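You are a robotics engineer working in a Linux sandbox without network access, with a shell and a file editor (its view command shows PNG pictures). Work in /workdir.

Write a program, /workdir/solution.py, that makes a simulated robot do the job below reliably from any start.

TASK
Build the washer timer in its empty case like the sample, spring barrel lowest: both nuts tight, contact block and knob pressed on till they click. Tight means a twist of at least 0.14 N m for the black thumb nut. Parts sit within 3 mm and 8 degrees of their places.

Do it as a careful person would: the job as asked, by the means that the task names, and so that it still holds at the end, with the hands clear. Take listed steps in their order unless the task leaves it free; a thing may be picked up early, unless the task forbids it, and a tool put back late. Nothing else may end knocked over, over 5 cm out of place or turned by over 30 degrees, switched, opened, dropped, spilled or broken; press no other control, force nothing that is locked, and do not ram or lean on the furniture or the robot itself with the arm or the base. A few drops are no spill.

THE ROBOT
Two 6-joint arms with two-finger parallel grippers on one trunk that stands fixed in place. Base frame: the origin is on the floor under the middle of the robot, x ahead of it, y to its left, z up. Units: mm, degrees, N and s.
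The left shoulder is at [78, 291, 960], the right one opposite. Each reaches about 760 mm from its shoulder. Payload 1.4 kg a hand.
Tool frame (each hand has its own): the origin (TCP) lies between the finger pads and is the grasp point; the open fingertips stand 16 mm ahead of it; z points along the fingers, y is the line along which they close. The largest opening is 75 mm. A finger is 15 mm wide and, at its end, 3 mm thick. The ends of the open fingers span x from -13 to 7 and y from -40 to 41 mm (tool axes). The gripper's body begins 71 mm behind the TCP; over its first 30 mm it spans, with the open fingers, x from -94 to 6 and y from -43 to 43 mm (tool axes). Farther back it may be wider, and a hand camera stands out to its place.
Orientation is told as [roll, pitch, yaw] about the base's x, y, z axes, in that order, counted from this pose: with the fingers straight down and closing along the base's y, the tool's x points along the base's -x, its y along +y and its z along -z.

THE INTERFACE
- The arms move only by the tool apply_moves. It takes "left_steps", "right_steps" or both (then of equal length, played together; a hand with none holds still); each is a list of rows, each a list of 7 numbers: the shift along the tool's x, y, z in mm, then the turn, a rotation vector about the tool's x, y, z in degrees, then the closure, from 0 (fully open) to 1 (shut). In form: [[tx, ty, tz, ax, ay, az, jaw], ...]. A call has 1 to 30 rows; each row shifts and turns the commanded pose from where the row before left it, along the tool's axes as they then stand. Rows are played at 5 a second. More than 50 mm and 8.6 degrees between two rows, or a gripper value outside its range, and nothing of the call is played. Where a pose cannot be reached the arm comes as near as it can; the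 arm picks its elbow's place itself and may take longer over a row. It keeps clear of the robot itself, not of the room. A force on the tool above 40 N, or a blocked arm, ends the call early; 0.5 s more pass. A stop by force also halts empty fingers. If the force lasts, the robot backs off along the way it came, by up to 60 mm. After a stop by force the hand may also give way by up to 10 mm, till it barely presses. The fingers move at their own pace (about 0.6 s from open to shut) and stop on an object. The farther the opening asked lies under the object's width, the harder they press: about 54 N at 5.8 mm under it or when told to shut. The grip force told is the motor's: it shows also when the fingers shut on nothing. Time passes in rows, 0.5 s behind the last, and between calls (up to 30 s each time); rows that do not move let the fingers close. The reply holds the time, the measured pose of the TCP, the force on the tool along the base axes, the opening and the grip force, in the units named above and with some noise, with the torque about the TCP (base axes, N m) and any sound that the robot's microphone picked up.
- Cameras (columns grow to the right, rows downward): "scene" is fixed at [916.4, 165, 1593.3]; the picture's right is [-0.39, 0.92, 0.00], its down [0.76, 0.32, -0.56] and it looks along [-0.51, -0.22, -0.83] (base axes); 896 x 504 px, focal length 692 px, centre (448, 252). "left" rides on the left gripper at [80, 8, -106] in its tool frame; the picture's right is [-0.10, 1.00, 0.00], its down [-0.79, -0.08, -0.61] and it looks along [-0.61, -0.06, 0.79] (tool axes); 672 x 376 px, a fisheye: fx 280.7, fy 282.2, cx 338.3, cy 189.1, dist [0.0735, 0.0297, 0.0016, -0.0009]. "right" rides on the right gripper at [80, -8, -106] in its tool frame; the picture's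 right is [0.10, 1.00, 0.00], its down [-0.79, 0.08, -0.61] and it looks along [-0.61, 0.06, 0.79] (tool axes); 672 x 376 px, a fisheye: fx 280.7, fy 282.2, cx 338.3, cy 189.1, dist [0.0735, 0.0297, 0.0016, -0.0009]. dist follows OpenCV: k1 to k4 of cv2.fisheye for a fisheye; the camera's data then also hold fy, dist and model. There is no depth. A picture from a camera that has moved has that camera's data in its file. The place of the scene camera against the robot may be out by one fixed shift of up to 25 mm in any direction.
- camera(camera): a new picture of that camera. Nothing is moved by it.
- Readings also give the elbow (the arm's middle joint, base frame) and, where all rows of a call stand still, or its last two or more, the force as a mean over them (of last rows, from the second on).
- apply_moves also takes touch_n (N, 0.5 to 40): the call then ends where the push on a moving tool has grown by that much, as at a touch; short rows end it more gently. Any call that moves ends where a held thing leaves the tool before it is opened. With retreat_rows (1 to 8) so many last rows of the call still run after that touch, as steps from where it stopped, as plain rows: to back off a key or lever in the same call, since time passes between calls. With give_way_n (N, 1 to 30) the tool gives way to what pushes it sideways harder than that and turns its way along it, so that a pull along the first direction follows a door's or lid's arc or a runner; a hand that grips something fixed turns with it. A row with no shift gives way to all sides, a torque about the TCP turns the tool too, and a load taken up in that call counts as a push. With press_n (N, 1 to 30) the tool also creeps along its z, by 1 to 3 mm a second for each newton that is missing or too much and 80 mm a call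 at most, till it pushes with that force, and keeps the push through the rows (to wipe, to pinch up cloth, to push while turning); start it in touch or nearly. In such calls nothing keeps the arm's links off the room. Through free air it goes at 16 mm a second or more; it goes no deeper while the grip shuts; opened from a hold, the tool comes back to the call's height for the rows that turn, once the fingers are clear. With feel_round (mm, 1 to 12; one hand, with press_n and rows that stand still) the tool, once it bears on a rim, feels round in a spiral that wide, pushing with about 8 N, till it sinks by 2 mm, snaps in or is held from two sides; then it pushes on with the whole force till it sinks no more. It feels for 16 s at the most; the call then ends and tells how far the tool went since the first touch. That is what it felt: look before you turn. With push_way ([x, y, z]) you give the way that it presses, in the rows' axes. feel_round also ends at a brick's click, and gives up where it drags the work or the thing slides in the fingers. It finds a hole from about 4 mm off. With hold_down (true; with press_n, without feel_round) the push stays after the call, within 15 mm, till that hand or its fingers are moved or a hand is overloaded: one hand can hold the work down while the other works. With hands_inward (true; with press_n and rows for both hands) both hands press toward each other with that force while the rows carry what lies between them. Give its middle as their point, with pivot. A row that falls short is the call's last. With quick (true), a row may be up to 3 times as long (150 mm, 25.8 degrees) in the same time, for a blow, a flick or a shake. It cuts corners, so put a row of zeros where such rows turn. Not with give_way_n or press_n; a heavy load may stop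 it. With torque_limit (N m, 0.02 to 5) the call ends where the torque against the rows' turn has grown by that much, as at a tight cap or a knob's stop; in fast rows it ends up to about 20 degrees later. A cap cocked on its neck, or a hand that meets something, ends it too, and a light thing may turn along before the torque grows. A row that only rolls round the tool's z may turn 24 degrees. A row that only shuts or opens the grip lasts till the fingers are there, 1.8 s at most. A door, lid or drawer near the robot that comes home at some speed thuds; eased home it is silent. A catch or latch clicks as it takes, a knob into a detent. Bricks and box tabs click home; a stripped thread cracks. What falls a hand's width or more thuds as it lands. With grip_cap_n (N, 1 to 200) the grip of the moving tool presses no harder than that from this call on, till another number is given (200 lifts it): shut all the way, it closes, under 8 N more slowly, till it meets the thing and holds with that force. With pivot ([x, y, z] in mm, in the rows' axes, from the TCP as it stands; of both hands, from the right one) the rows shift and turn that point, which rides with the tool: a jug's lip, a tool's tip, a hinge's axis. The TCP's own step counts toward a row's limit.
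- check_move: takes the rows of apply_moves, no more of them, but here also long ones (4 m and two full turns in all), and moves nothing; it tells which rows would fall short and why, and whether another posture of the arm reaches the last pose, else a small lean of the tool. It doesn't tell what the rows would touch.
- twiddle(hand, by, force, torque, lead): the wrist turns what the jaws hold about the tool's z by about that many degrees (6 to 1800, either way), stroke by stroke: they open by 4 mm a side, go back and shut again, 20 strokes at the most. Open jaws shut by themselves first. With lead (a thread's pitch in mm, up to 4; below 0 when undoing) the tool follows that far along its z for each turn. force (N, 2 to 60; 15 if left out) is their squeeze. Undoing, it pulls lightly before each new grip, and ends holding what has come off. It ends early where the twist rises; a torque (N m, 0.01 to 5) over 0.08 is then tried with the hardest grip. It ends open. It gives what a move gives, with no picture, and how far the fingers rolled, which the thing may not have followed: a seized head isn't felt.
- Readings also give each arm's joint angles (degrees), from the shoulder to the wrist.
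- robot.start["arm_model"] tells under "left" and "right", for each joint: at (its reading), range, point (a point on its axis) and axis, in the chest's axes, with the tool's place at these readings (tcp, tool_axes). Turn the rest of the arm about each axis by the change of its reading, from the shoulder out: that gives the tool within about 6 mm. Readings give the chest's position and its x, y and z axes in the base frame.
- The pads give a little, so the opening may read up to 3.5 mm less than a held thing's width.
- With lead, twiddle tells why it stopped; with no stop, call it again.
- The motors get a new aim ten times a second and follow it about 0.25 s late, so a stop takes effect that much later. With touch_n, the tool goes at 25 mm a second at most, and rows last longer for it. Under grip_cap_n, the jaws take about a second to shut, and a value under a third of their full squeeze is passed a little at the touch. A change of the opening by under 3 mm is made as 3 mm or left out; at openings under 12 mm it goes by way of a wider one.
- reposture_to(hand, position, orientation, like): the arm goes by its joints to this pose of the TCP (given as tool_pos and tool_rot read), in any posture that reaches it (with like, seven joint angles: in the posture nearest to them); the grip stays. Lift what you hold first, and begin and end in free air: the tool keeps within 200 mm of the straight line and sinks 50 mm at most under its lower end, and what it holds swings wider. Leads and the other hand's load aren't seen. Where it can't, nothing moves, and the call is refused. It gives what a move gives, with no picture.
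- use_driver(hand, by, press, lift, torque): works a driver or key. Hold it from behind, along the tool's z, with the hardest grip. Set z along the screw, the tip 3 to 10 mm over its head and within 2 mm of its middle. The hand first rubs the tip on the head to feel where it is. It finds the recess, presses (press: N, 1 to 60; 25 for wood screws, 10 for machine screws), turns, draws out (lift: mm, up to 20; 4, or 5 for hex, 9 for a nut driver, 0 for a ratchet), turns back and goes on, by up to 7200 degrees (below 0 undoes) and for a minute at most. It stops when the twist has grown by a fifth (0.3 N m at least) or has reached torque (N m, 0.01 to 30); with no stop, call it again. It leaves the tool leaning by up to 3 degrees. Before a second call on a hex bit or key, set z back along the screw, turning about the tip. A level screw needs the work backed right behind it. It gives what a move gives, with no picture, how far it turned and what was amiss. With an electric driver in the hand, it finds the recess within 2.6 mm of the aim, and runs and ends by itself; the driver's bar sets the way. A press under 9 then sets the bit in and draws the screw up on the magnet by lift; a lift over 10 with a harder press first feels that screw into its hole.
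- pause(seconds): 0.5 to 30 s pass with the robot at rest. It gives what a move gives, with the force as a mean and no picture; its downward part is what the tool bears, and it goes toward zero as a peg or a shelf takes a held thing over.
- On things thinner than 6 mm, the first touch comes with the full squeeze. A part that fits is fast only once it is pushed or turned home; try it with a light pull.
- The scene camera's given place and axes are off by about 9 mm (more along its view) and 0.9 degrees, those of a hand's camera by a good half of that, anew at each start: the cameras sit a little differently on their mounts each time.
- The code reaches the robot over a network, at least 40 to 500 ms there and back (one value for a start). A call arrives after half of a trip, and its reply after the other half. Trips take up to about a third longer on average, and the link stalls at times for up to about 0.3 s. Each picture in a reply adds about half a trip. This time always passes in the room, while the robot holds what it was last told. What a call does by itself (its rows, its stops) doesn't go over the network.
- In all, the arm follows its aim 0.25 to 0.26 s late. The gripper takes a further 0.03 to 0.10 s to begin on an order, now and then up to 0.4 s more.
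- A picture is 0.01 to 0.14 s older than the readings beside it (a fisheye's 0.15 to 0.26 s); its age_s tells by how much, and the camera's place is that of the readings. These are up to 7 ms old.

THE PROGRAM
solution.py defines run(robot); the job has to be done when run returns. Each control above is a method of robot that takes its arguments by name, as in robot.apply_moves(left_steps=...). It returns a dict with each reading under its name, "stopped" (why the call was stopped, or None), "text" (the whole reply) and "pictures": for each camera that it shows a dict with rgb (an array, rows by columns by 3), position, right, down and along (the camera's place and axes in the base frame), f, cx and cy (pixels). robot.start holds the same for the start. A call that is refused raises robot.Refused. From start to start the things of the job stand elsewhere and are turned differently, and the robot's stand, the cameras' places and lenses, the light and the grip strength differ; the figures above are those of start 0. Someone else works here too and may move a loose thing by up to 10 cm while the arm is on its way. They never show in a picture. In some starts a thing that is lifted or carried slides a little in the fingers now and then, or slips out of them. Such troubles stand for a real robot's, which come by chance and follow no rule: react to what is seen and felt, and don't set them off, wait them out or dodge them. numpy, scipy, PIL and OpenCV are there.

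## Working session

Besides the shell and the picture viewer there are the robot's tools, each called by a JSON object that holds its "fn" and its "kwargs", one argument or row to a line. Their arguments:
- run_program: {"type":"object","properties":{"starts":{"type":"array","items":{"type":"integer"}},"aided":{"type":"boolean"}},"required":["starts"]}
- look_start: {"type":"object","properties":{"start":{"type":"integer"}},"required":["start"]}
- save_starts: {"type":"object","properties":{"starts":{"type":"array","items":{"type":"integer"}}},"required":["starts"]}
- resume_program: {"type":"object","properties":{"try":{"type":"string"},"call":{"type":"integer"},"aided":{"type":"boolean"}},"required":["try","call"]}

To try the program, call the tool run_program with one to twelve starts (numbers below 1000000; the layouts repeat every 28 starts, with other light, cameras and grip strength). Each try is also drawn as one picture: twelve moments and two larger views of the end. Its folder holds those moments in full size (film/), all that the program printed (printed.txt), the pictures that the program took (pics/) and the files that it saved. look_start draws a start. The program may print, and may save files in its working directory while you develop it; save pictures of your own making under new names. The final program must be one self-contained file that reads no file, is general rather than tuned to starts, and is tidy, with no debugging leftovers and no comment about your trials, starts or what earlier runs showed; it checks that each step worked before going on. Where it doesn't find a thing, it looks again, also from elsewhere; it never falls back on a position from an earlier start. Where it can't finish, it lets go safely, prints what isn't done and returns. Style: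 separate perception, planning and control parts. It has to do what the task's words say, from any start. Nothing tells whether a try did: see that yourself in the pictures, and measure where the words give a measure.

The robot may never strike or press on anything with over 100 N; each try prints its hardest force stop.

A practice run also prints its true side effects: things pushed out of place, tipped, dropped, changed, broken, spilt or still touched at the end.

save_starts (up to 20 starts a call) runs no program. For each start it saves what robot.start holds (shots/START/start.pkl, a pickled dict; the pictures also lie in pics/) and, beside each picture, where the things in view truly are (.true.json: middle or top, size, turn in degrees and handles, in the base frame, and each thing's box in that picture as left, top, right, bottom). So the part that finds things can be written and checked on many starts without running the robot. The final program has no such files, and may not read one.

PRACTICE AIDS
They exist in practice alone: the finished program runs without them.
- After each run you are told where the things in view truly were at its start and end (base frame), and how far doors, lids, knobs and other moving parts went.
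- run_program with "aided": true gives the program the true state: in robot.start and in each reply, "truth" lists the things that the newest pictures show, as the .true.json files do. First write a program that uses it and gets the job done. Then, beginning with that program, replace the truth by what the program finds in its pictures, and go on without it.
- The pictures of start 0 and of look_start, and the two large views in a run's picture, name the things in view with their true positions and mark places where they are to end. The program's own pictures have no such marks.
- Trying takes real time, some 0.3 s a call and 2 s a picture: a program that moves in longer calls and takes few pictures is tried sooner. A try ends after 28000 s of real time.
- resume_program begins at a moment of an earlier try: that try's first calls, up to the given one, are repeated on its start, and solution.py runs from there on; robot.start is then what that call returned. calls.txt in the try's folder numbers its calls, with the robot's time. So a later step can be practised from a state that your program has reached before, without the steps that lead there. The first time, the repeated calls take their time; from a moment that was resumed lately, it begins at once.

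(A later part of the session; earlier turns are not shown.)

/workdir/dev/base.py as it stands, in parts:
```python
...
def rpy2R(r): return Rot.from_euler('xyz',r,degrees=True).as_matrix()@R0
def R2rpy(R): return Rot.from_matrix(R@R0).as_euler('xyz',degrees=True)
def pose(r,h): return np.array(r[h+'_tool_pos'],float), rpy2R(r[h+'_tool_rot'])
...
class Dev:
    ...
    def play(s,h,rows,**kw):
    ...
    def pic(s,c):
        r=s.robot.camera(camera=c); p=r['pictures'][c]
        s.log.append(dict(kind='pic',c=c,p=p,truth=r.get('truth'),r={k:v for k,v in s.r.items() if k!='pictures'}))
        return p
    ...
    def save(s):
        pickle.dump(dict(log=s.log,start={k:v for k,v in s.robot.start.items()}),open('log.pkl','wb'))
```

```bash
cd /workdir; head -c 700 runs/004_start8/printed.txt; cat > dev/mont.py <<'E'
import sys,glob
from PIL import Image,ImageDraw
def mont(files,out,cols=3,scale=1,crop=None):
    ims=[]
    for f in files:
        im=Image.open(f).convert('RGB') if isinstance(f,str) else Image.fromarray(f)
        if crop: im=im.crop(crop)
        if scale!=1: im=im.resize((int(im.width*scale),int(im.height*scale)),Image.BICUBIC)
        if isinstance(f,str): ImageDraw.Draw(im).text((3,3),f.split('/')[-1],fill=(255,255,0))
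        ims.append(im)
    w=max(i.width for i in ims);h=max(i.height for i in ims)
    W=Image.new('RGB',(w*min(cols,len(ims)),h*((len(ims)+cols-1)//cols)))
    for k,i in enumerate(ims): W.paste(i,((k%cols)*w,(k//cols)*h))
    W.save(out)
if __name__=='__main__':
    out,cols,scale,crop=sys.argv[1:5]
    mont(sys.argv[5:],out,int(cols),float(scale),None if crop=='-' else tuple(map(int,crop.split(','))))
E
ls runs/004_start8/pics/*.png | tr '\n' ' '; python3 dev/mont.py v/a.png 3 1 - $(ls runs/004_start8/pics/0*_right.png | sed -n 2,13p)
```

```text
goal [ 390 -300  900] [0. 0. 0.] got [379.9, -299.1, 899.6] [0.7, 1.0, 0.4] [-2.6, -0.5, -0.2] None t 2.5
goal [ 400 -300  830] [0. 0. 0.] got [403.2, -298.8, 837.9] [0.6, -0.8, 0.3] [0.4, 0.2, 1.2] None t 4.6
goal [ 400 -300  800] [0. 0. 0.] got [402.6, -298.6, 806.8] [0.6, -0.6, 0.3] [0.6, 0.6, 1.7] None t 6.4
goal [ 470 -300  830] [ 0. 25.  0.] got [462.5, -298.5, 828.4] [0.6, 15.6, 0.3] [-3.6, 1.3, -0.2] None t 8.3
goal [ 340 -300  790] [  0. -25.   0.] got [325.5, -300.0, 765.6] [0.6, -29.8, 0.2] [2.4, -3.0, -1.9] None t 11.4
goal [ 330 -400  860] [0. 0. 0.] got [310.4, -396.8, 835.1] [-0.1, -7.6, -0.4] [-1.7, 0.7, -0.1] None t 13.7
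goal [ 300 -490  800] [0. 0. 0.] got [278.7, -481.7, 7runs/004_start8/pics/000_left.png runs/004_start8/pics/000_right.png runs/004_start8/pics/000_scene.png runs/004_start8/pics/002_right.png runs/004_start8/pics/004_right.png runs/004_start8/pics/007_right.png runs/004_start8/pics/009_right.png runs/004_start8/pics/012_right.png runs/004_start8/pics/015_right.png runs/004_start8/pics/018_right.png runs/004_start8/pics/020_right.png runs/004_start8/pics/022_right.png runs/004_start8/pics/025_right.png runs/004_start8/pics/028_right.png runs/004_start8/pics/033_right.png runs/004_start8/pics/036_right.png runs/004_start8/pics/039_right.png runs/004_start8/pics/042_right.png runs/004_start8/pics/045_right.png runs/004_start8/pics/047_right.png runs/004_start8/pics/051_left.png runs/004_start8/pics/053_left.png runs/004_start8/pics/055_left.png 
```

View /workdir/v/a.png

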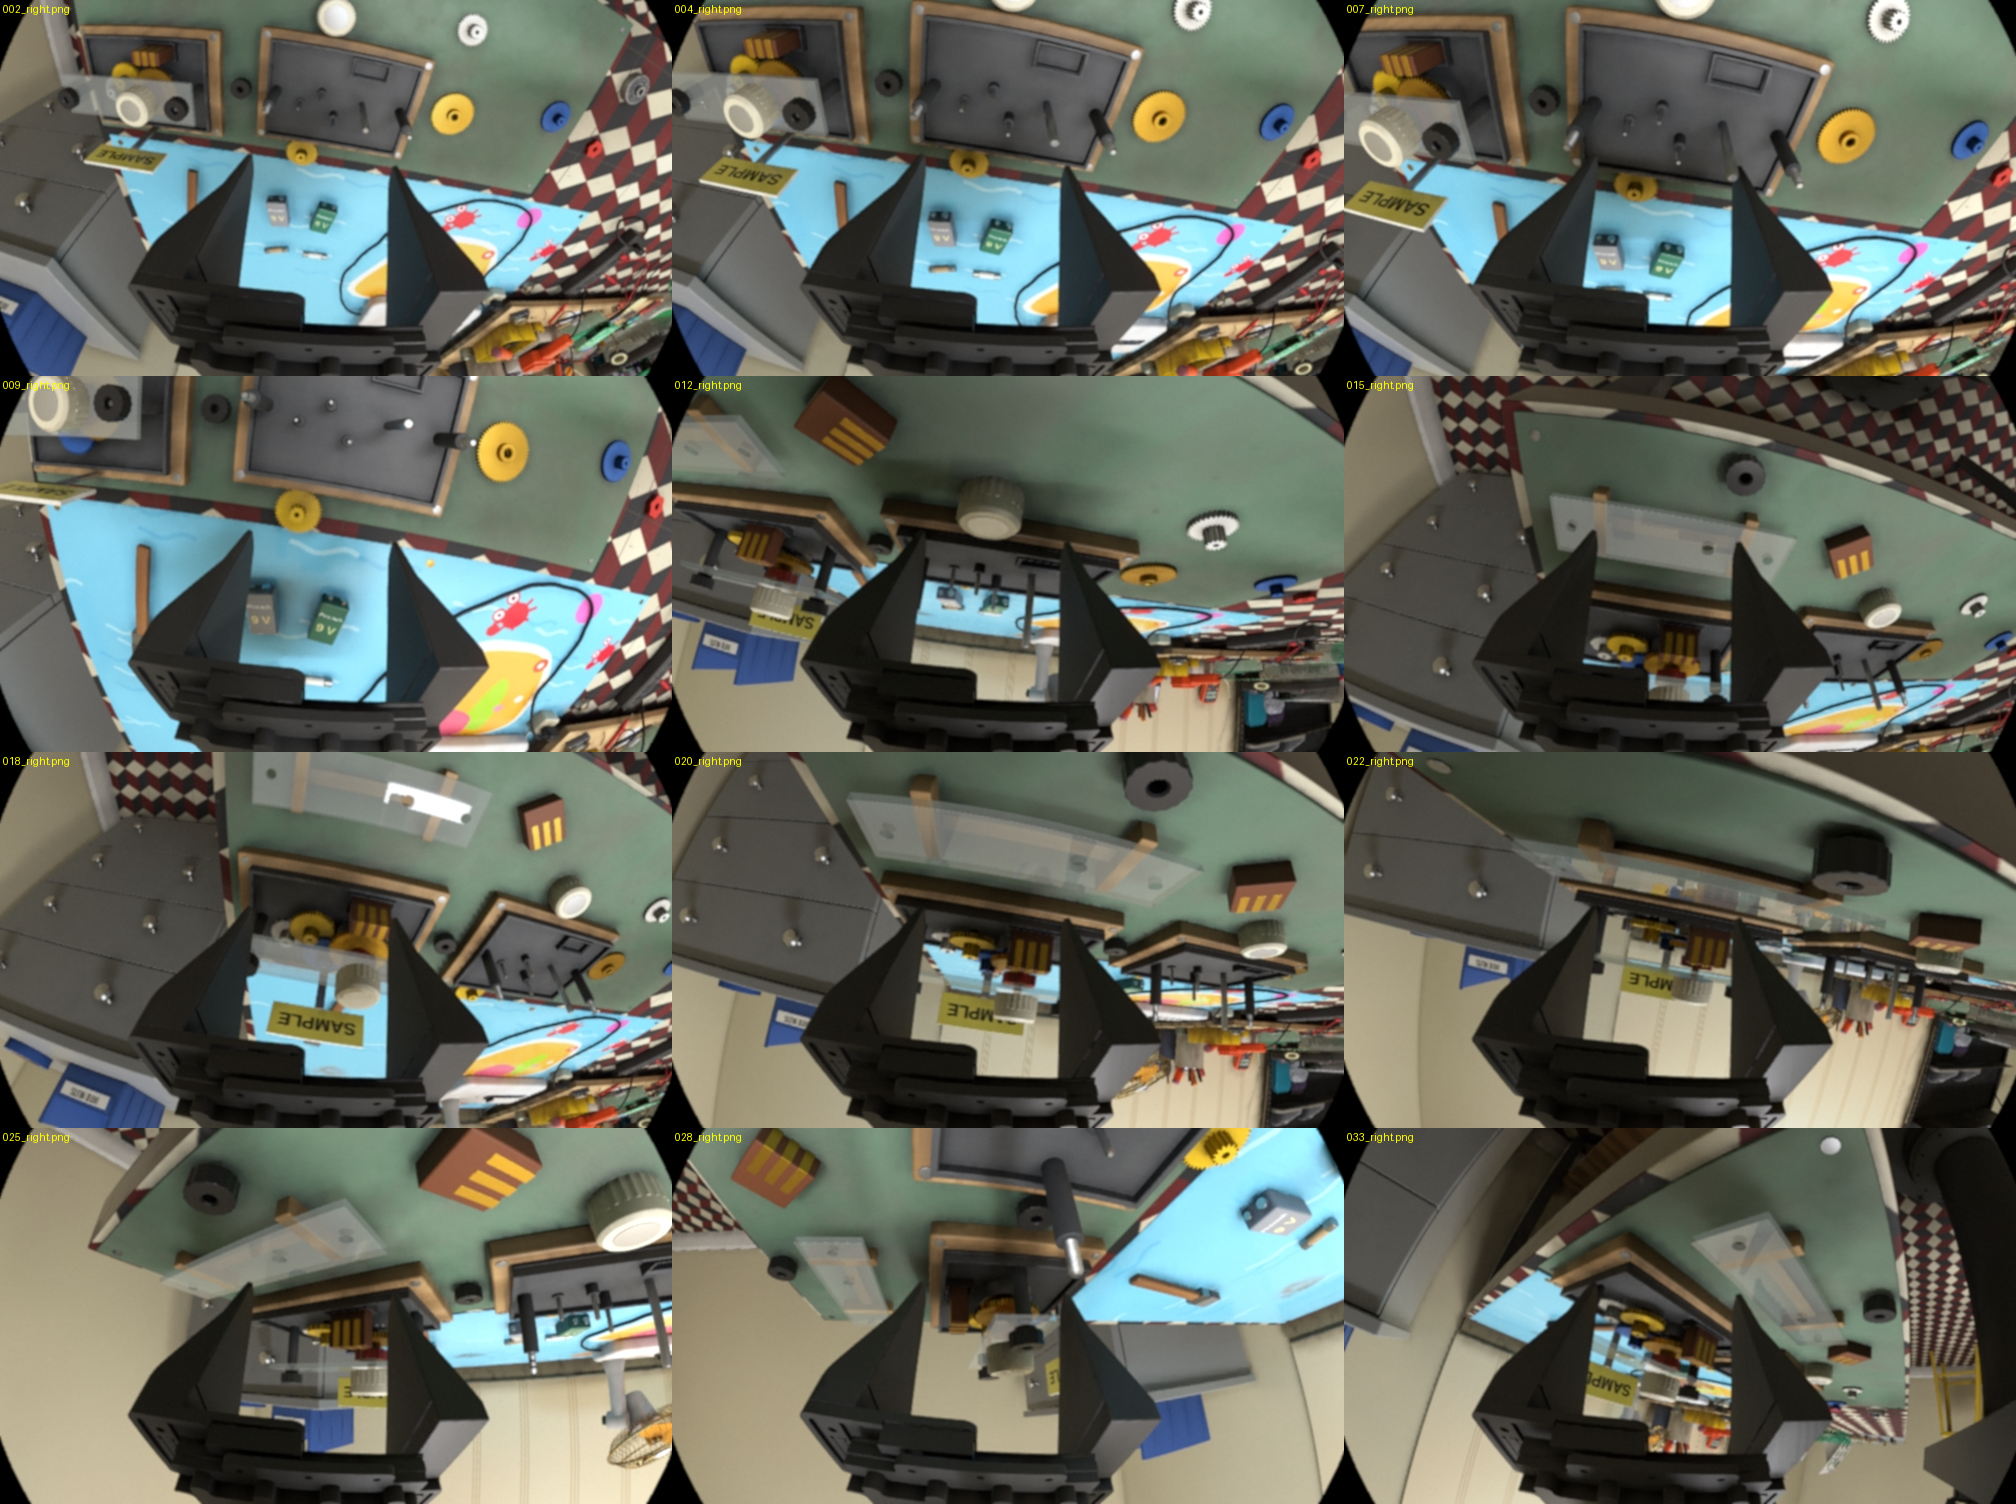

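```bash
cd /workdir; python3 - <<'E'
import sys; sys.path.insert(0,'dev')
from mont import mont
from PIL import Image
import numpy as np
def c(n,box,s): 
    im=Image.open(f'runs/004_start8/pics/{n}.png').convert('RGB').rotate(180)
    x0,y0,x1,y1=box
    im=im.crop((672-x1,376-y1,672-x0,376-y0)); im=im.resize((im.width*s,im.height*s),Image.LANCZOS)
    return (255*(np.array(im)/255.)**0.7).astype(np.uint8)
mont([c('020_right',(240,160,400,280),5),c('022_right',(240,140,400,260),5),c('033_right',(230,170,390,290),5),c('018_right',(240,140,400,260),5)],'v/a.png',2)
mont([c(n,(200,60,440,240),3) for n in ['036_right','042_right','045_right','051_left','053_left','055_left']],'v/b.png',3)
E
```

```text
(no output)
```

View /workdir/v/a.png

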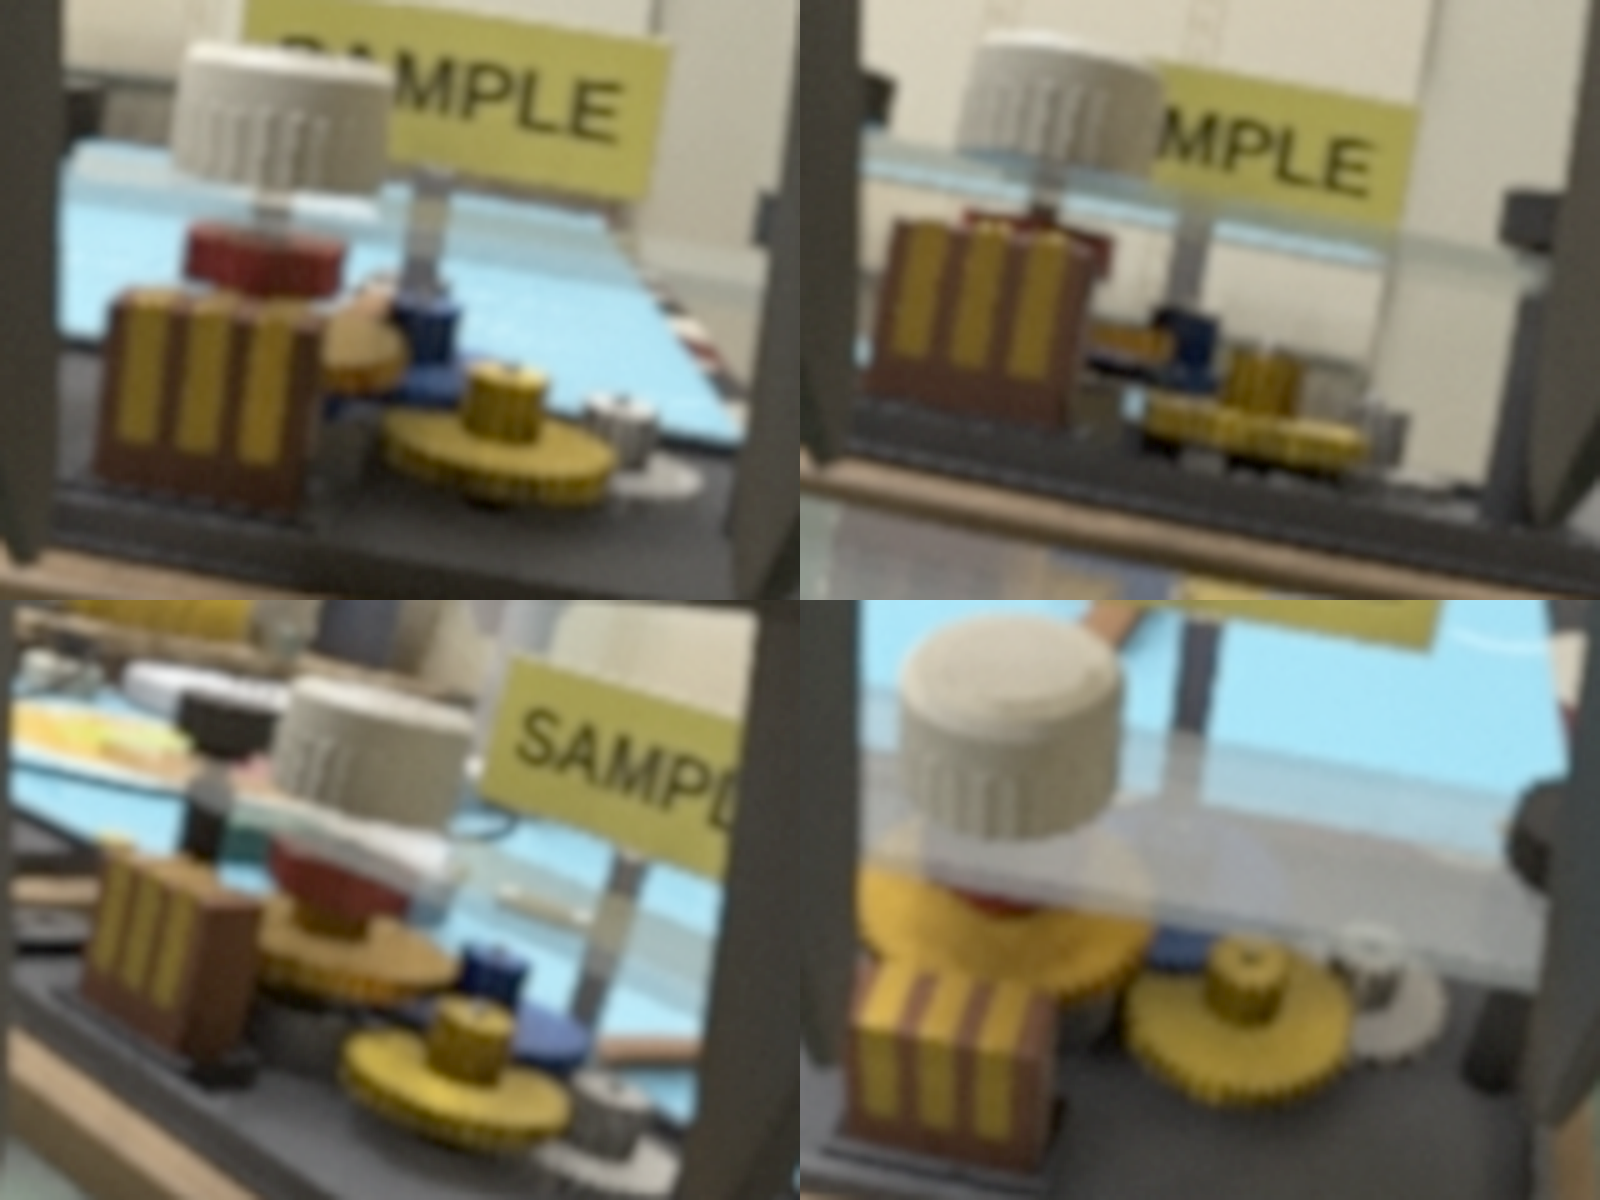

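View /workdir/v/b.png

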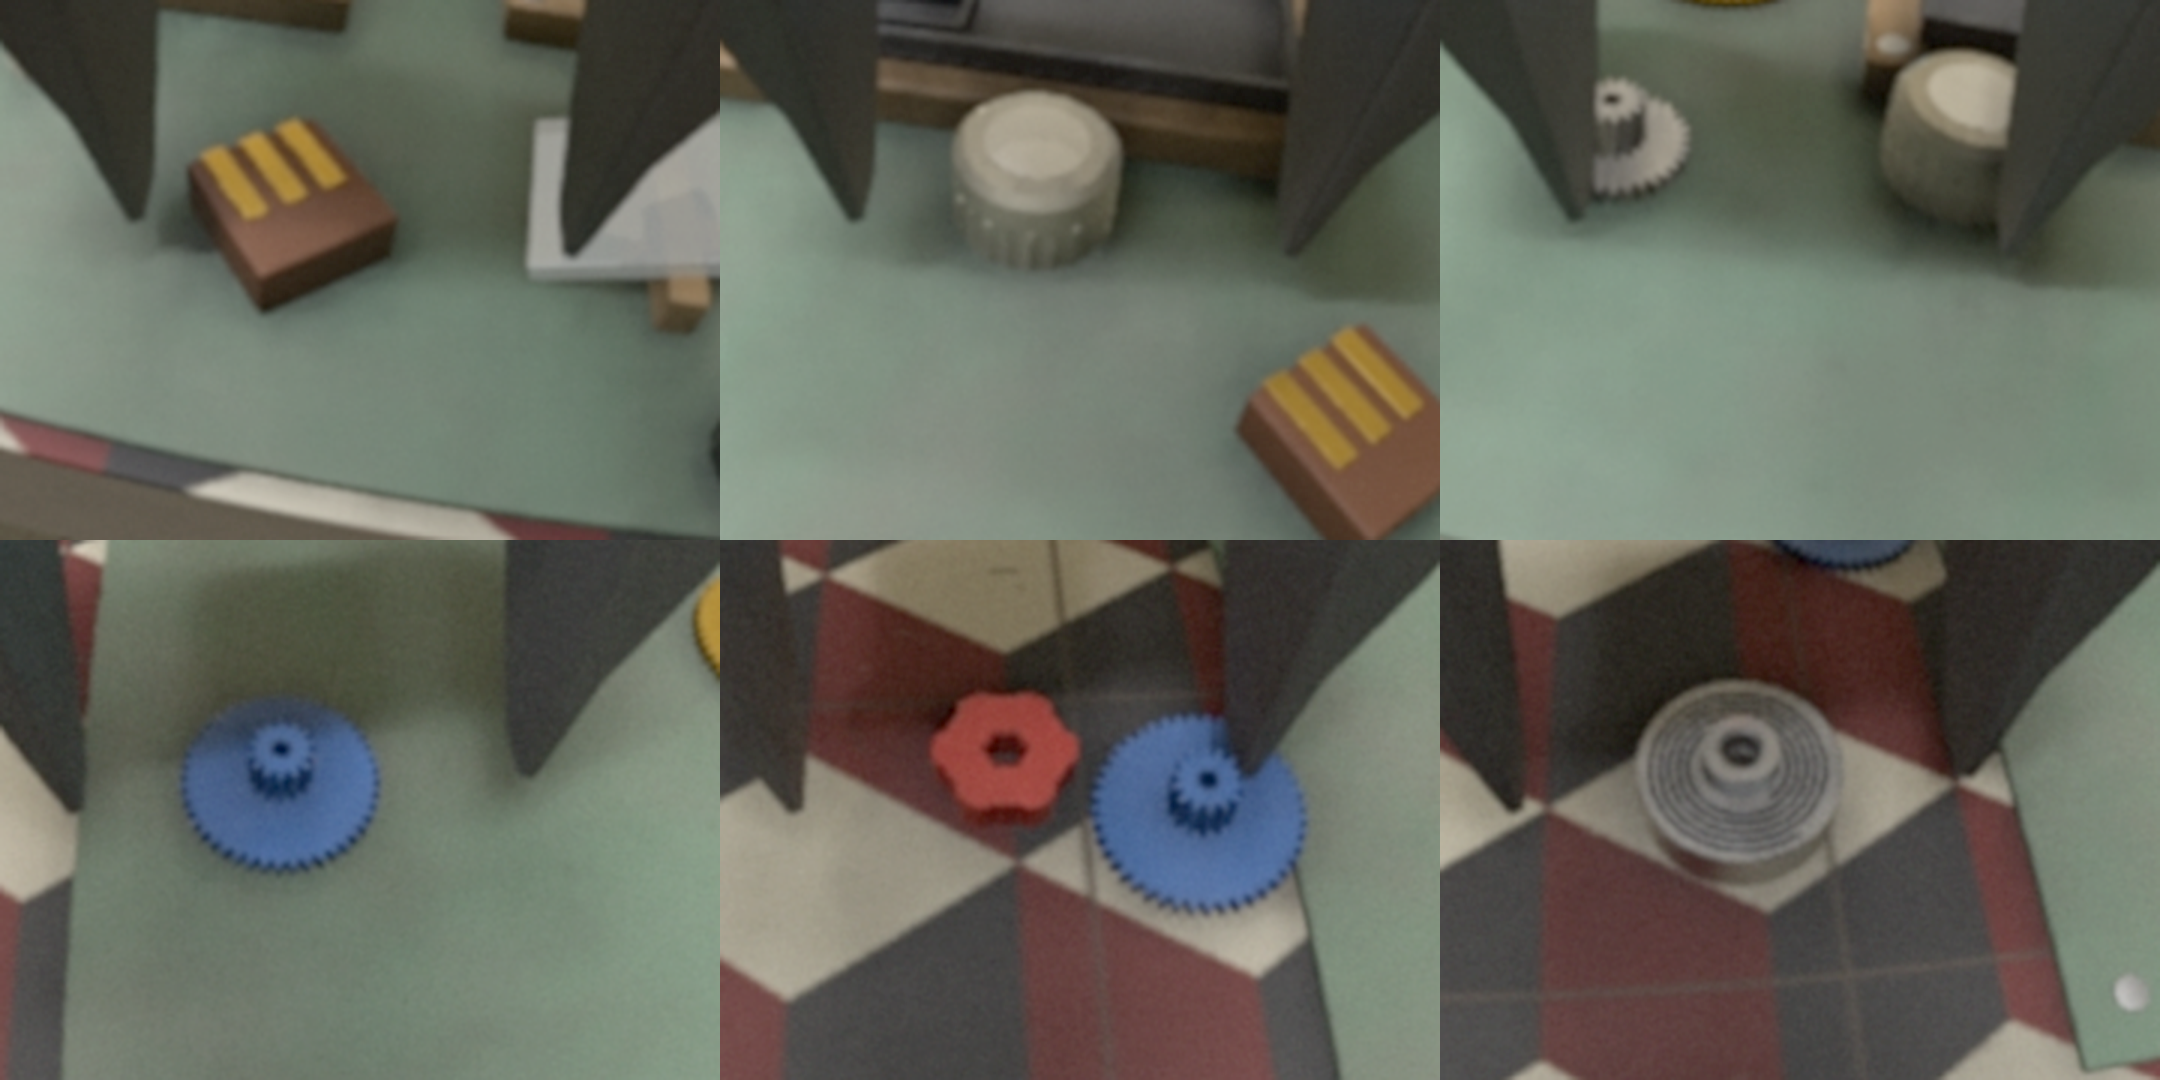

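View /workdir/runs/004_start8/film.png

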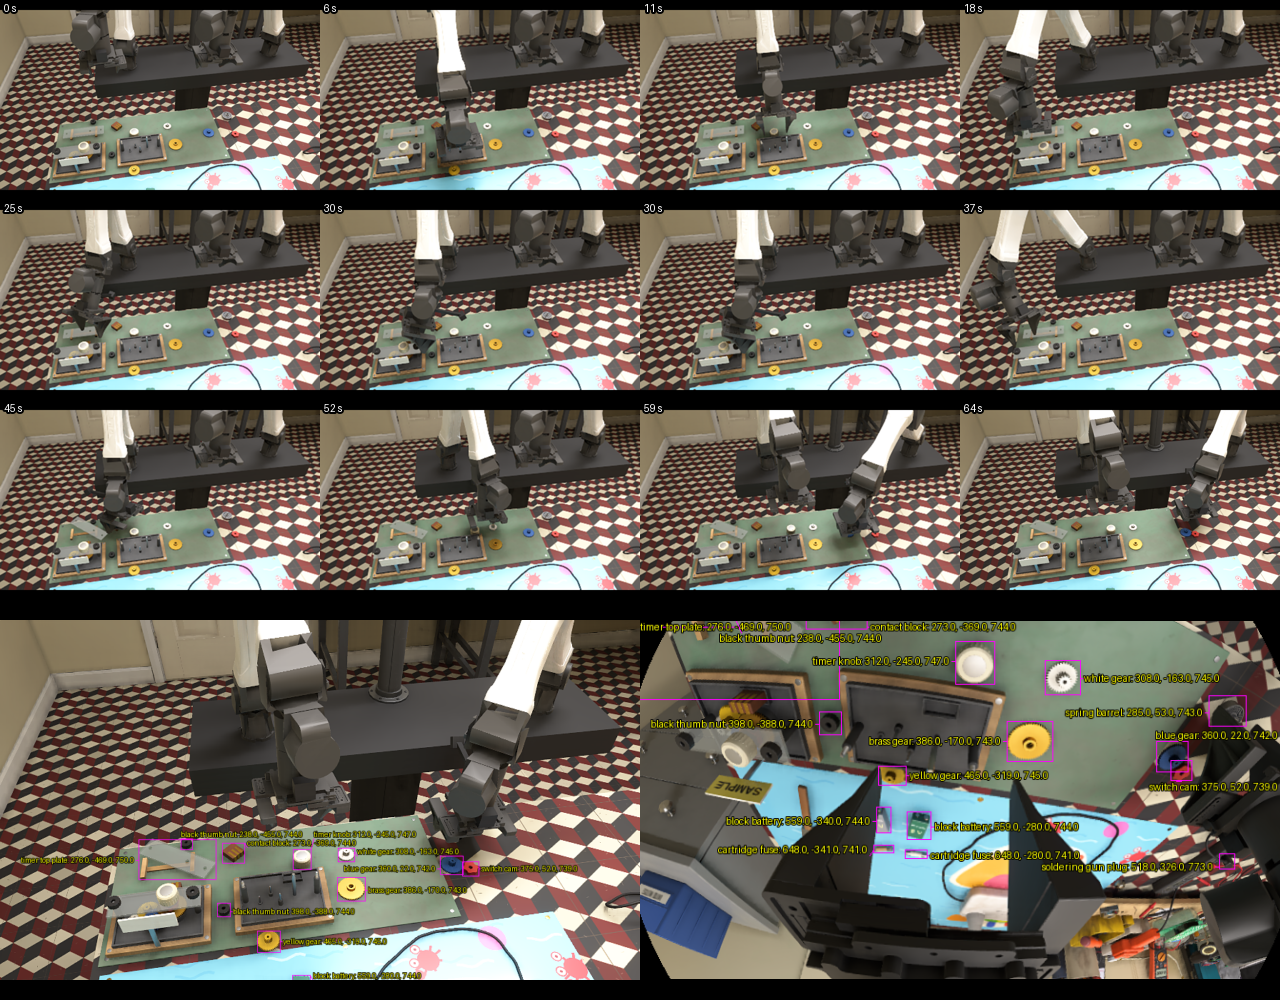

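```bash
cd /workdir; cat >> dev/base.py <<'E'
IDX=[0,1,3,4,5,6]
class Kin:
    def __init__(s,m,chest=(0,0,960.)):
        s.q0=np.array(m['at'])[IDX]; s.pt=np.array(m['point'])[IDX]+chest; s.ax=np.array(m['axis'])[IDX]; s.ax/=np.linalg.norm(s.ax,axis=1)[:,None]
        s.rng=np.array(m['range'])[IDX]; s.p0=np.array(m['tcp'])+chest; s.R0=Rot.from_matrix(np.array(m['tool_axes']).T).as_matrix()
    def fk(s,q,jac=False):
        R=np.eye(3);t=np.zeros(3);A=[];P=[]
        for a,p,d in zip(s.ax,s.pt,np.radians(q-s.q0)):
            A.append(R@a);P.append(R@p+t)
            Rj=cv2.Rodrigues(a*d)[0]; t=t+R@(p-Rj@p); R=R@Rj
        p=R@s.p0+t
        if jac:
            A=np.array(A);P=np.array(P)
            return p,R@s.R0,np.vstack([np.cross(A,p-P).T*np.pi/180,A.T]),A,P
        return p,R@s.R0
    def ik(s,p,R,q):
        q=np.array(q,float)
        for _ in range(40):
            pp,RR,J,_,_=s.fk(q,True)
            e=np.r_[p-pp,Rot.from_matrix(R@RR.T).as_rotvec(degrees=True)]
            d=np.linalg.solve(J.T@J+1e-6*np.eye(6),J.T@e); q+=d*min(1,20/np.abs(d).max())
            if np.abs(d).max()<1e-5: break
        return q
def qof(r,h): return np.array(r[h+'_joint angles'])[IDX]
E
python3 - <<'E'
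import sys; sys.path.insert(0,'dev')
from base import *
L=pickle.load(open('runs/004_start8/log.pkl','rb'))
K={h:Kin(L['start']['arm_model'][h]) for h in ('left','right')}
for e in L['log']:
    if e['kind']=='move':
        h=e['h']; q=qof(e['r'],h); p,R=K[h].fk(q); pm,Rm=pose(e['r'],h)
        qc=K[h].ik(*e['cmd'],q)
        print(h,q,p-pm,Rot.from_matrix(R@Rm.T).as_rotvec(degrees=True),'cmd-q',qc-q)
for h in K:
    p,R,J,A,P=K[h].fk(np.array([0,0,90,90,90,0.]),True); print(p,R,A,P,sep='\n')
for e in L['log']:
    if e['kind']=='pic':
        h=e['c']; pm,Rm=pose(e['r'],h); p=e['p']
        print(h,Rm.T@(p['position']-pm),Rm.T@p['right'],Rm.T@p['along'],p['age_s'])
E
```

```text
right [-0.1 23.2 95.1 62.7 89.3 -0.5] [0.05 0.16 0.22] [ 0.01 -0.    0.  ] cmd-q [ 0.1   1.2  -1.95 -0.25  0.7   0.5 ]
right [ 0.  31.  98.1 50.2 89.4 -0.3] [-0.35  0.29 -0.39] [-0.   0.1  0. ] cmd-q [ 0.    0.79  0.77 -0.85  0.6   0.3 ]
right [  0.   34.2 100.7  44.5  89.4  -0.3] [0.17 0.09 0.36] [-0. -0.  0.] cmd-q [ 0.    0.82  0.63 -0.86  0.6   0.3 ]
right [ 0.  64.6 45.  86.  89.5 -0.2] [-0.1  -0.23 -0.43] [-0.04  0.   -0.08] cmd-q [  0.    22.26 -40.    27.14   0.5    0.2 ]
right [ -0.4  10.4 155.9 -16.1  89.1  -0.5] [-0.33  0.35 -0.15] [ 0.01 -0.   -0.02] cmd-q [ 0.4  -2.09 -9.88 16.77  0.9   0.51]
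right [-19.6  10.8 126.6  35.3  87.6 -19. ] [ 0.32 -0.29  0.38] [-0.02 -0.08 -0.04] cmd-q [  1.94   7.47 -15.16  14.99   2.4    1.34]
right [-36.4  24.3 125.6  26.3  86.9 -35.8] [-0.21 -0.15 -0.06] [-0.01  0.01 -0.01] cmd-q [  2.62   3.19 -11.74  12.34   3.1    2.02]
right [-32.   26.  109.4  38.3  86.8 -32.1] [-0.12  0.06 -0.23] [0.05 0.07 0.02] cmd-q [  3.09   6.62 -14.4   14.08   3.2    3.19]
right [-42.4  18.8 140.9  -6.6  67.3 -36.2] [-0.07  0.1   0.22] [ 0.03 -0.03 -0.01] cmd-q [ 3.44 -2.34 -8.19 13.25  4.38  1.2 ]
right [-49.9  23.5 152.5 -34.5  54.5 -36.6] [-0.51  0.18 -0.4 ] [ 0.02  0.08 -0.05] cmd-q [ 3.91 -6.82 -5.44 15.97  4.93  0.4 ]
right [-30.9  12.5 154.3 -20.9  91.2   9.3] [-0.28  0.22 -0.02] [0.06 0.1  0.08] cmd-q [  3.7   -3.21 -10.95  18.88   5.16   1.83]
right [-27.4  14.7 121.2  37.6  88.2  42.4] [-0.27  0.02 -0.08] [ 0.02 -0.01  0.03] cmd-q [  3.24   6.68 -14.09  13.91   1.8    3.44]
right [-12.6  19.6 130.6  13.1 115.8  69.7] [0.52 0.06 0.32] [-0.08 -0.12  0.05] cmd-q [  1.31   4.42 -10.88  13.96   2.88   1.65]
right [-25.8  17.1 112.1  43.9  88.  -24.9] [-0.21  0.28  0.06] [0.09 0.   0.  ] cmd-q [  2.24   8.77 -16.38  14.51   2.     1.34]
right [-50.8  29.9 117.4  28.2  56.3 -90.3] [ 0.27 -0.04  0.08] [ 0.04 -0.04  0.05] cmd-q [ 3.19  1.27 -9.47 11.32  3.73  3.06]
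right [-29.   14.8 119.   41.9  86.1 -29.7] [-0.24 -0.08 -0.04] [ 0.05  0.04 -0.01] cmd-q [  3.47   5.45 -15.23  14.07   3.9    4.17]
right [-18.4  17.4 141.6  15.8  87.2 -18.8] [0.35 0.15 0.2 ] [-0.03 -0.02  0.08] cmd-q [ 3.48  1.8  -6.77 10.17  2.8   3.89]
right [-11.3  15.2 147.3  12.1  87.4 -59.4] [ 0.02  0.39 -0.05] [ 0.1  -0.    0.07] cmd-q [ 3.04  0.37 -7.02 12.05  2.6   1.15]
right [ -9.    8.7 137.7  28.1  88.4  -9.5] [ 0.32 -0.35  0.08] [-0.03 -0.09  0.04] cmd-q [  2.97   4.52 -11.61  12.58   1.6    3.47]
right [ -3.4  19.5 136.2  19.   88.8  -3.4] [-0.23 -0.   -0.21] [-0.02  0.04  0.01] cmd-q [  2.08   4.32 -10.34  11.32   1.2    2.08]
right [ 22.3  21.9 134.9  18.5  93.8  22. ] [0.29 0.24 0.12] [ 0.04 -0.08  0.04] cmd-q [  0.1    3.59 -10.12  11.23  -3.8    0.4 ]
right [ 20.1  33.8 115.   42.   90.9  22. ] [-0.18  0.02  0.06] [-0.02 -0.03 -0.03] cmd-q [ -0.74   5.76 -14.8   -1.76  -0.9   -2.64]
right [  8.4   8.5 116.4  48.1  91.    8.7] [-0.07  0.15 -0.1 ] [-0.03 -0.07  0.03] cmd-q [  0.12   8.26 -12.71  11.44  -1.    -0.18]
left [45.7 56.6 67.  57.1 89.6 46.1] [0.25 0.24 0.09] [ 0.03 -0.03  0.  ] cmd-q [-0.44  1.05 -0.95 -0.8   0.4  -0.84]
left [34.9 49.6 84.2 48.2 89.6 35.5] [-0.23  0.2  -0.05] [ 0.03  0.06 -0.08] cmd-q [-0.26 -1.79  0.69 -0.89  0.4  -0.86]
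left [ 42.3  36.5 107.8  37.4  89.6  41.5] [ 0.29 -0.29  0.28] [-0.08 -0.06  0.02] cmd-q [ 0.26 -1.57  0.73 -0.87  0.4   1.06]
[ 280.98  300.07 1043.71]
[[-1. -0.  0.]
 [-0.  1. -0.]
 [-0. -0. -1.]]
[[ 0.  0. -1.]
 [-0.  1.  0.]
 [-0.  1. -0.]
 [-0.  1. -0.]
 [ 1.  0.  0.]
 [-0.  0.  1.]]
[[  60.    300.    919.1 ]
 [  80.    300.02  960.  ]
 [  79.95  299.95 1223.98]
 [ 324.97  300.03 1284.01]
 [ 364.52  300.03 1210.05]
 [ 325.04  300.04 1174.7 ]]
[ 281.   -300.02 1043.66]
[[-1. -0. -0.]
 [-0.  1. -0.]
 [ 0. -0. -1.]]
[[ 0.  0.  1.]
 [ 0.  1.  0.]
 [ 0.  1.  0.]
 [ 0.  1. -0.]
 [-1.  0.  0.]
 [-0. -0. -1.]]
[[  60.   -300.    919.1 ]
 [  80.02 -299.92  960.  ]
 [  79.98 -300.03 1223.97]
 [ 324.99 -300.01 1283.94]
 [ 364.52 -300.01 1209.93]
 [ 324.98 -300.   1174.64]]
right [  78.84   -7.66 -106.64] [0.1 1.  0. ] [-0.61  0.06  0.79] 0.253
right [  78.77   -8.07 -106.4 ] [ 0.1  1.  -0. ] [-0.61  0.06  0.79] 0.258
right [  78.74   -8.07 -106.62] [0.1 1.  0. ] [-0.61  0.06  0.79] 0.25
right [  79.94   -7.71 -108.48] [0.1 1.  0. ] [-0.61  0.06  0.79] 0.241
right [  78.65   -7.77 -106.09] [0.1 1.  0. ] [-0.61  0.06  0.79] 0.227
right [  78.62   -8.31 -106.45] [0.1  0.99 0.  ] [-0.61  0.06  0.79] 0.255
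right [  78.55   -8.13 -106.64] [0.1 1.  0. ] [-0.61  0.06  0.79] 0.23
right [  78.56   -8.37 -105.94] [0.1 1.  0. ] [-0.61  0.06  0.79] 0.255
right [  78.93   -7.87 -105.89] [0.1 1.  0. ] [-0.61  0.06  0.79] 0.257
right [  79.2    -7.43 -106.96] [0.1 1.  0. ] [-0.61  0.06  0.79] 0.237
right [  79.34   -6.97 -106.08] [ 0.1  1.  -0. ] [-0.61  0.06  0.79] 0.244
right [  79.22   -8.68 -105.94] [0.1  0.99 0.  ] [-0.61  0.06  0.79] 0.23
right [  77.23   -7.45 -105.39] [0.09 1.   0.  ] [-0.62  0.05  0.78] 0.235
right [  79.21   -8.54 -106.24] [0.1 1.  0. ] [-0.61  0.06  0.79] 0.234
right [  78.67   -7.93 -106.21] [0.1 1.  0. ] [-0.61  0.06  0.79] 0.245
right [  78.72   -7.63 -106.36] [ 0.1  1.  -0. ] [-0.61  0.06  0.79] 0.257
right [  78.92   -7.92 -106.54] [0.1 1.  0. ] [-0.61  0.06  0.79] 0.239
left [  79.44    8.21 -106.07] [-0.1  1.  -0. ] [-0.61 -0.06  0.79] 0.208
left [  79.1     8.41 -106.16] [-0.1  1.   0. ] [-0.61 -0.06  0.79] 0.2
left [  79.29    8.2  -105.81] [-0.1  1.   0. ] [-0.61 -0.06  0.79] 0.192
```

```bash
cd /workdir; cat >> dev/base.py <<'E'
def toolR(tilt,az): return rpy2R([0,-tilt,az])
class JDev(Dev):
    def __init__(s,robot):
        super().__init__(robot)
        m=s.model or pickle.load(open('/workdir/shots/0/start.pkl','rb'))['arm_model']
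        s.K={h:Kin(m[h]) for h in s.cmd}
        s.qc={h:s.K[h].ik(*s.cmd[h],qof(s.r,h)) for h in s.cmd}
    def qrows(s,h,qs):
        p,R=s.cmd[h]; rows=[]
        for q in qs:
            p1,R1=s.K[h].fk(q)
            rows.append([*map(float,R.T@(p1-p)),*map(float,Rot.from_matrix(R.T@R1).as_rotvec(degrees=True)),s.jaw[h]]); p,R=p1,R1
        return rows
    def qplay(s,h,qs,**kw):
        r=s.play(h,s.qrows(h,qs),**kw); s.qc[h]=np.array(qs[-1]); s.log[-1]['qc']=s.qc[h].copy(); return r
    def qm(s,h): return s.K[h].ik(*pose(s.r,h),qof(s.r,h))
    def ok(s,h,p,R):
        K=s.K[h]; sg=1 if h=='right' else -1
        q=K.ik(np.array(p,float),R,[sg*np.degrees(np.arctan2(p[1]+sg*300,p[0]-60)),40,90,30,90,0])
        return q,(np.linalg.norm(K.fk(q)[0]-p)<0.1 and (q>K.rng[:,0]+3).all() and (q<K.rng[:,1]-3).all() and q[2]>25)
    def jgo(s,h,p,R,still=2):
        q,ok=s.ok(h,p,R)
        if not ok: print('unreachable',p,q); return False
        q0=s.qc[h]; n=int(max(1,np.ceil(np.abs(q-q0).max()/3.5)))
        while True:
            qs=[q0+(q-q0)*(i+1)/n for i in range(n)]
            rows=np.array(s.qrows(h,qs))
            if np.linalg.norm(rows[:,:3],axis=1).max()<40 and np.linalg.norm(rows[:,3:6],axis=1).max()<8: break
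            n+=1
        s.qplay(h,qs+[q]*still); return True
def case_of(truth):
    pl=[t for t in truth if 'plate' in t['name']][0]
    a=-90 if pl['yaw']<-70 else -45; d=np.radians(a+90)
    return np.array(pl['centre'])+Rot.from_euler('z',d).apply([100,185,0]),a+90
E
cat > solution.py <<'E'
import sys,os,time
sys.path.insert(0,'/workdir/dev')
from base import *
def run(robot):
    t0=time.time()
    D=JDev(robot); st=int(os.getcwd().split('start')[-1])
    c,yaw=case_of(robot.start['truth']); h='right' if c[1]<0 else 'left'
    sy=300 if h=='left' else -300
    az0=np.degrees(np.arctan2(c[1]-sy,c[0]-60)); rad=np.hypot(c[1]-sy,c[0]-60)
    if st in (8,24):
        D.jgo(h,c+[0,0,150],toolR(0,0))
        views=[(0,0,(-20,0,90)),(0,0,(0,30,85)),(0,0,(0,-30,85)),(-15,0,(20,0,80)),(-25,0,(40,0,70)),(0,40,(0,0,85)),(0,80,(0,0,85)),(0,105,(0,30,85)),(20,60,(0,20,85)),(20,20,(20,0,85)),(35,0,(60,0,90)),(20,-30,(20,0,85)),(20,-70,(0,0,85)),(0,-100,(0,0,85)),(0,-50,(0,0,85)),(40,0,(80,-30,90)),(40,0,(80,30,90))]
        if st==24: views=[(0,0,(0,0,130)),(0,0,(0,-190,130)),(-20,0,(-60,-185,70)),(-20,0,(-20,-185,110)),(0,30,(-60,-185,100)),(0,-40,(-60,-185,100)),(0,-70,(0,-140,130)),(0,-100,(0,-160,130)),(0,-130,(0,-160,130)),(0,0,(0,-150,150)),(0,50,(0,-160,130)),(0,70,(0,-200,130)),(-15,0,(0,0,200)),(0,30,(0,100,200))]
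        for t,a,o in views:
            if D.jgo(h,c+o,toolR(t,a),still=3): D.pic(h)
    else:
        D.jgo(h,c+[-80,0,160],toolR(30,az0))
        D.jgo(h,c+[0,0,100],toolR(35 if rad>500 else 0,az0)); D.pic(h)
        q0=D.qc[h].copy()
        amp=np.array([1,-1,1,-1,1,1])
        for k,x in enumerate(list(np.arange(0,3.01,.3))+list(np.arange(2.7,-3.01,-.3))+list(np.arange(-2.7,1.6,.3))):
            D.qplay(h,[q0+amp*x]); print(round(x,2),D.qm(h)-q0,D.r[h+'_force'],D.r[h+'_wrist_torque'],D.r['time_s'])
            if k%2==0: D.pic(h)
        for i in range(3):
            D.r=robot.pause(seconds=3); print('pause',D.qm(h)-q0,D.r[h+'_mean force'],D.r['time_s'])
        p,R=D.K[h].fk(q0)
        D.r=robot.reposture_to(hand=h,position=list(map(float,p)),orientation=list(map(float,R2rpy(R)))); print('repo',D.qm(h)-q0,D.r['time_s'],D.r[h+'_force']);print(D.r['text'][:300])
        D.cmd[h]=(p,R); D.qc[h]=q0
        for x in [3,-3,3,0,-3,0]:
            D.qplay(h,[q0+amp*x]*2); print(x,D.qm(h)-q0,D.r['time_s'])
    D.save(); print('real',t0,time.time()-t0)
E
```

```text
(no output)
```

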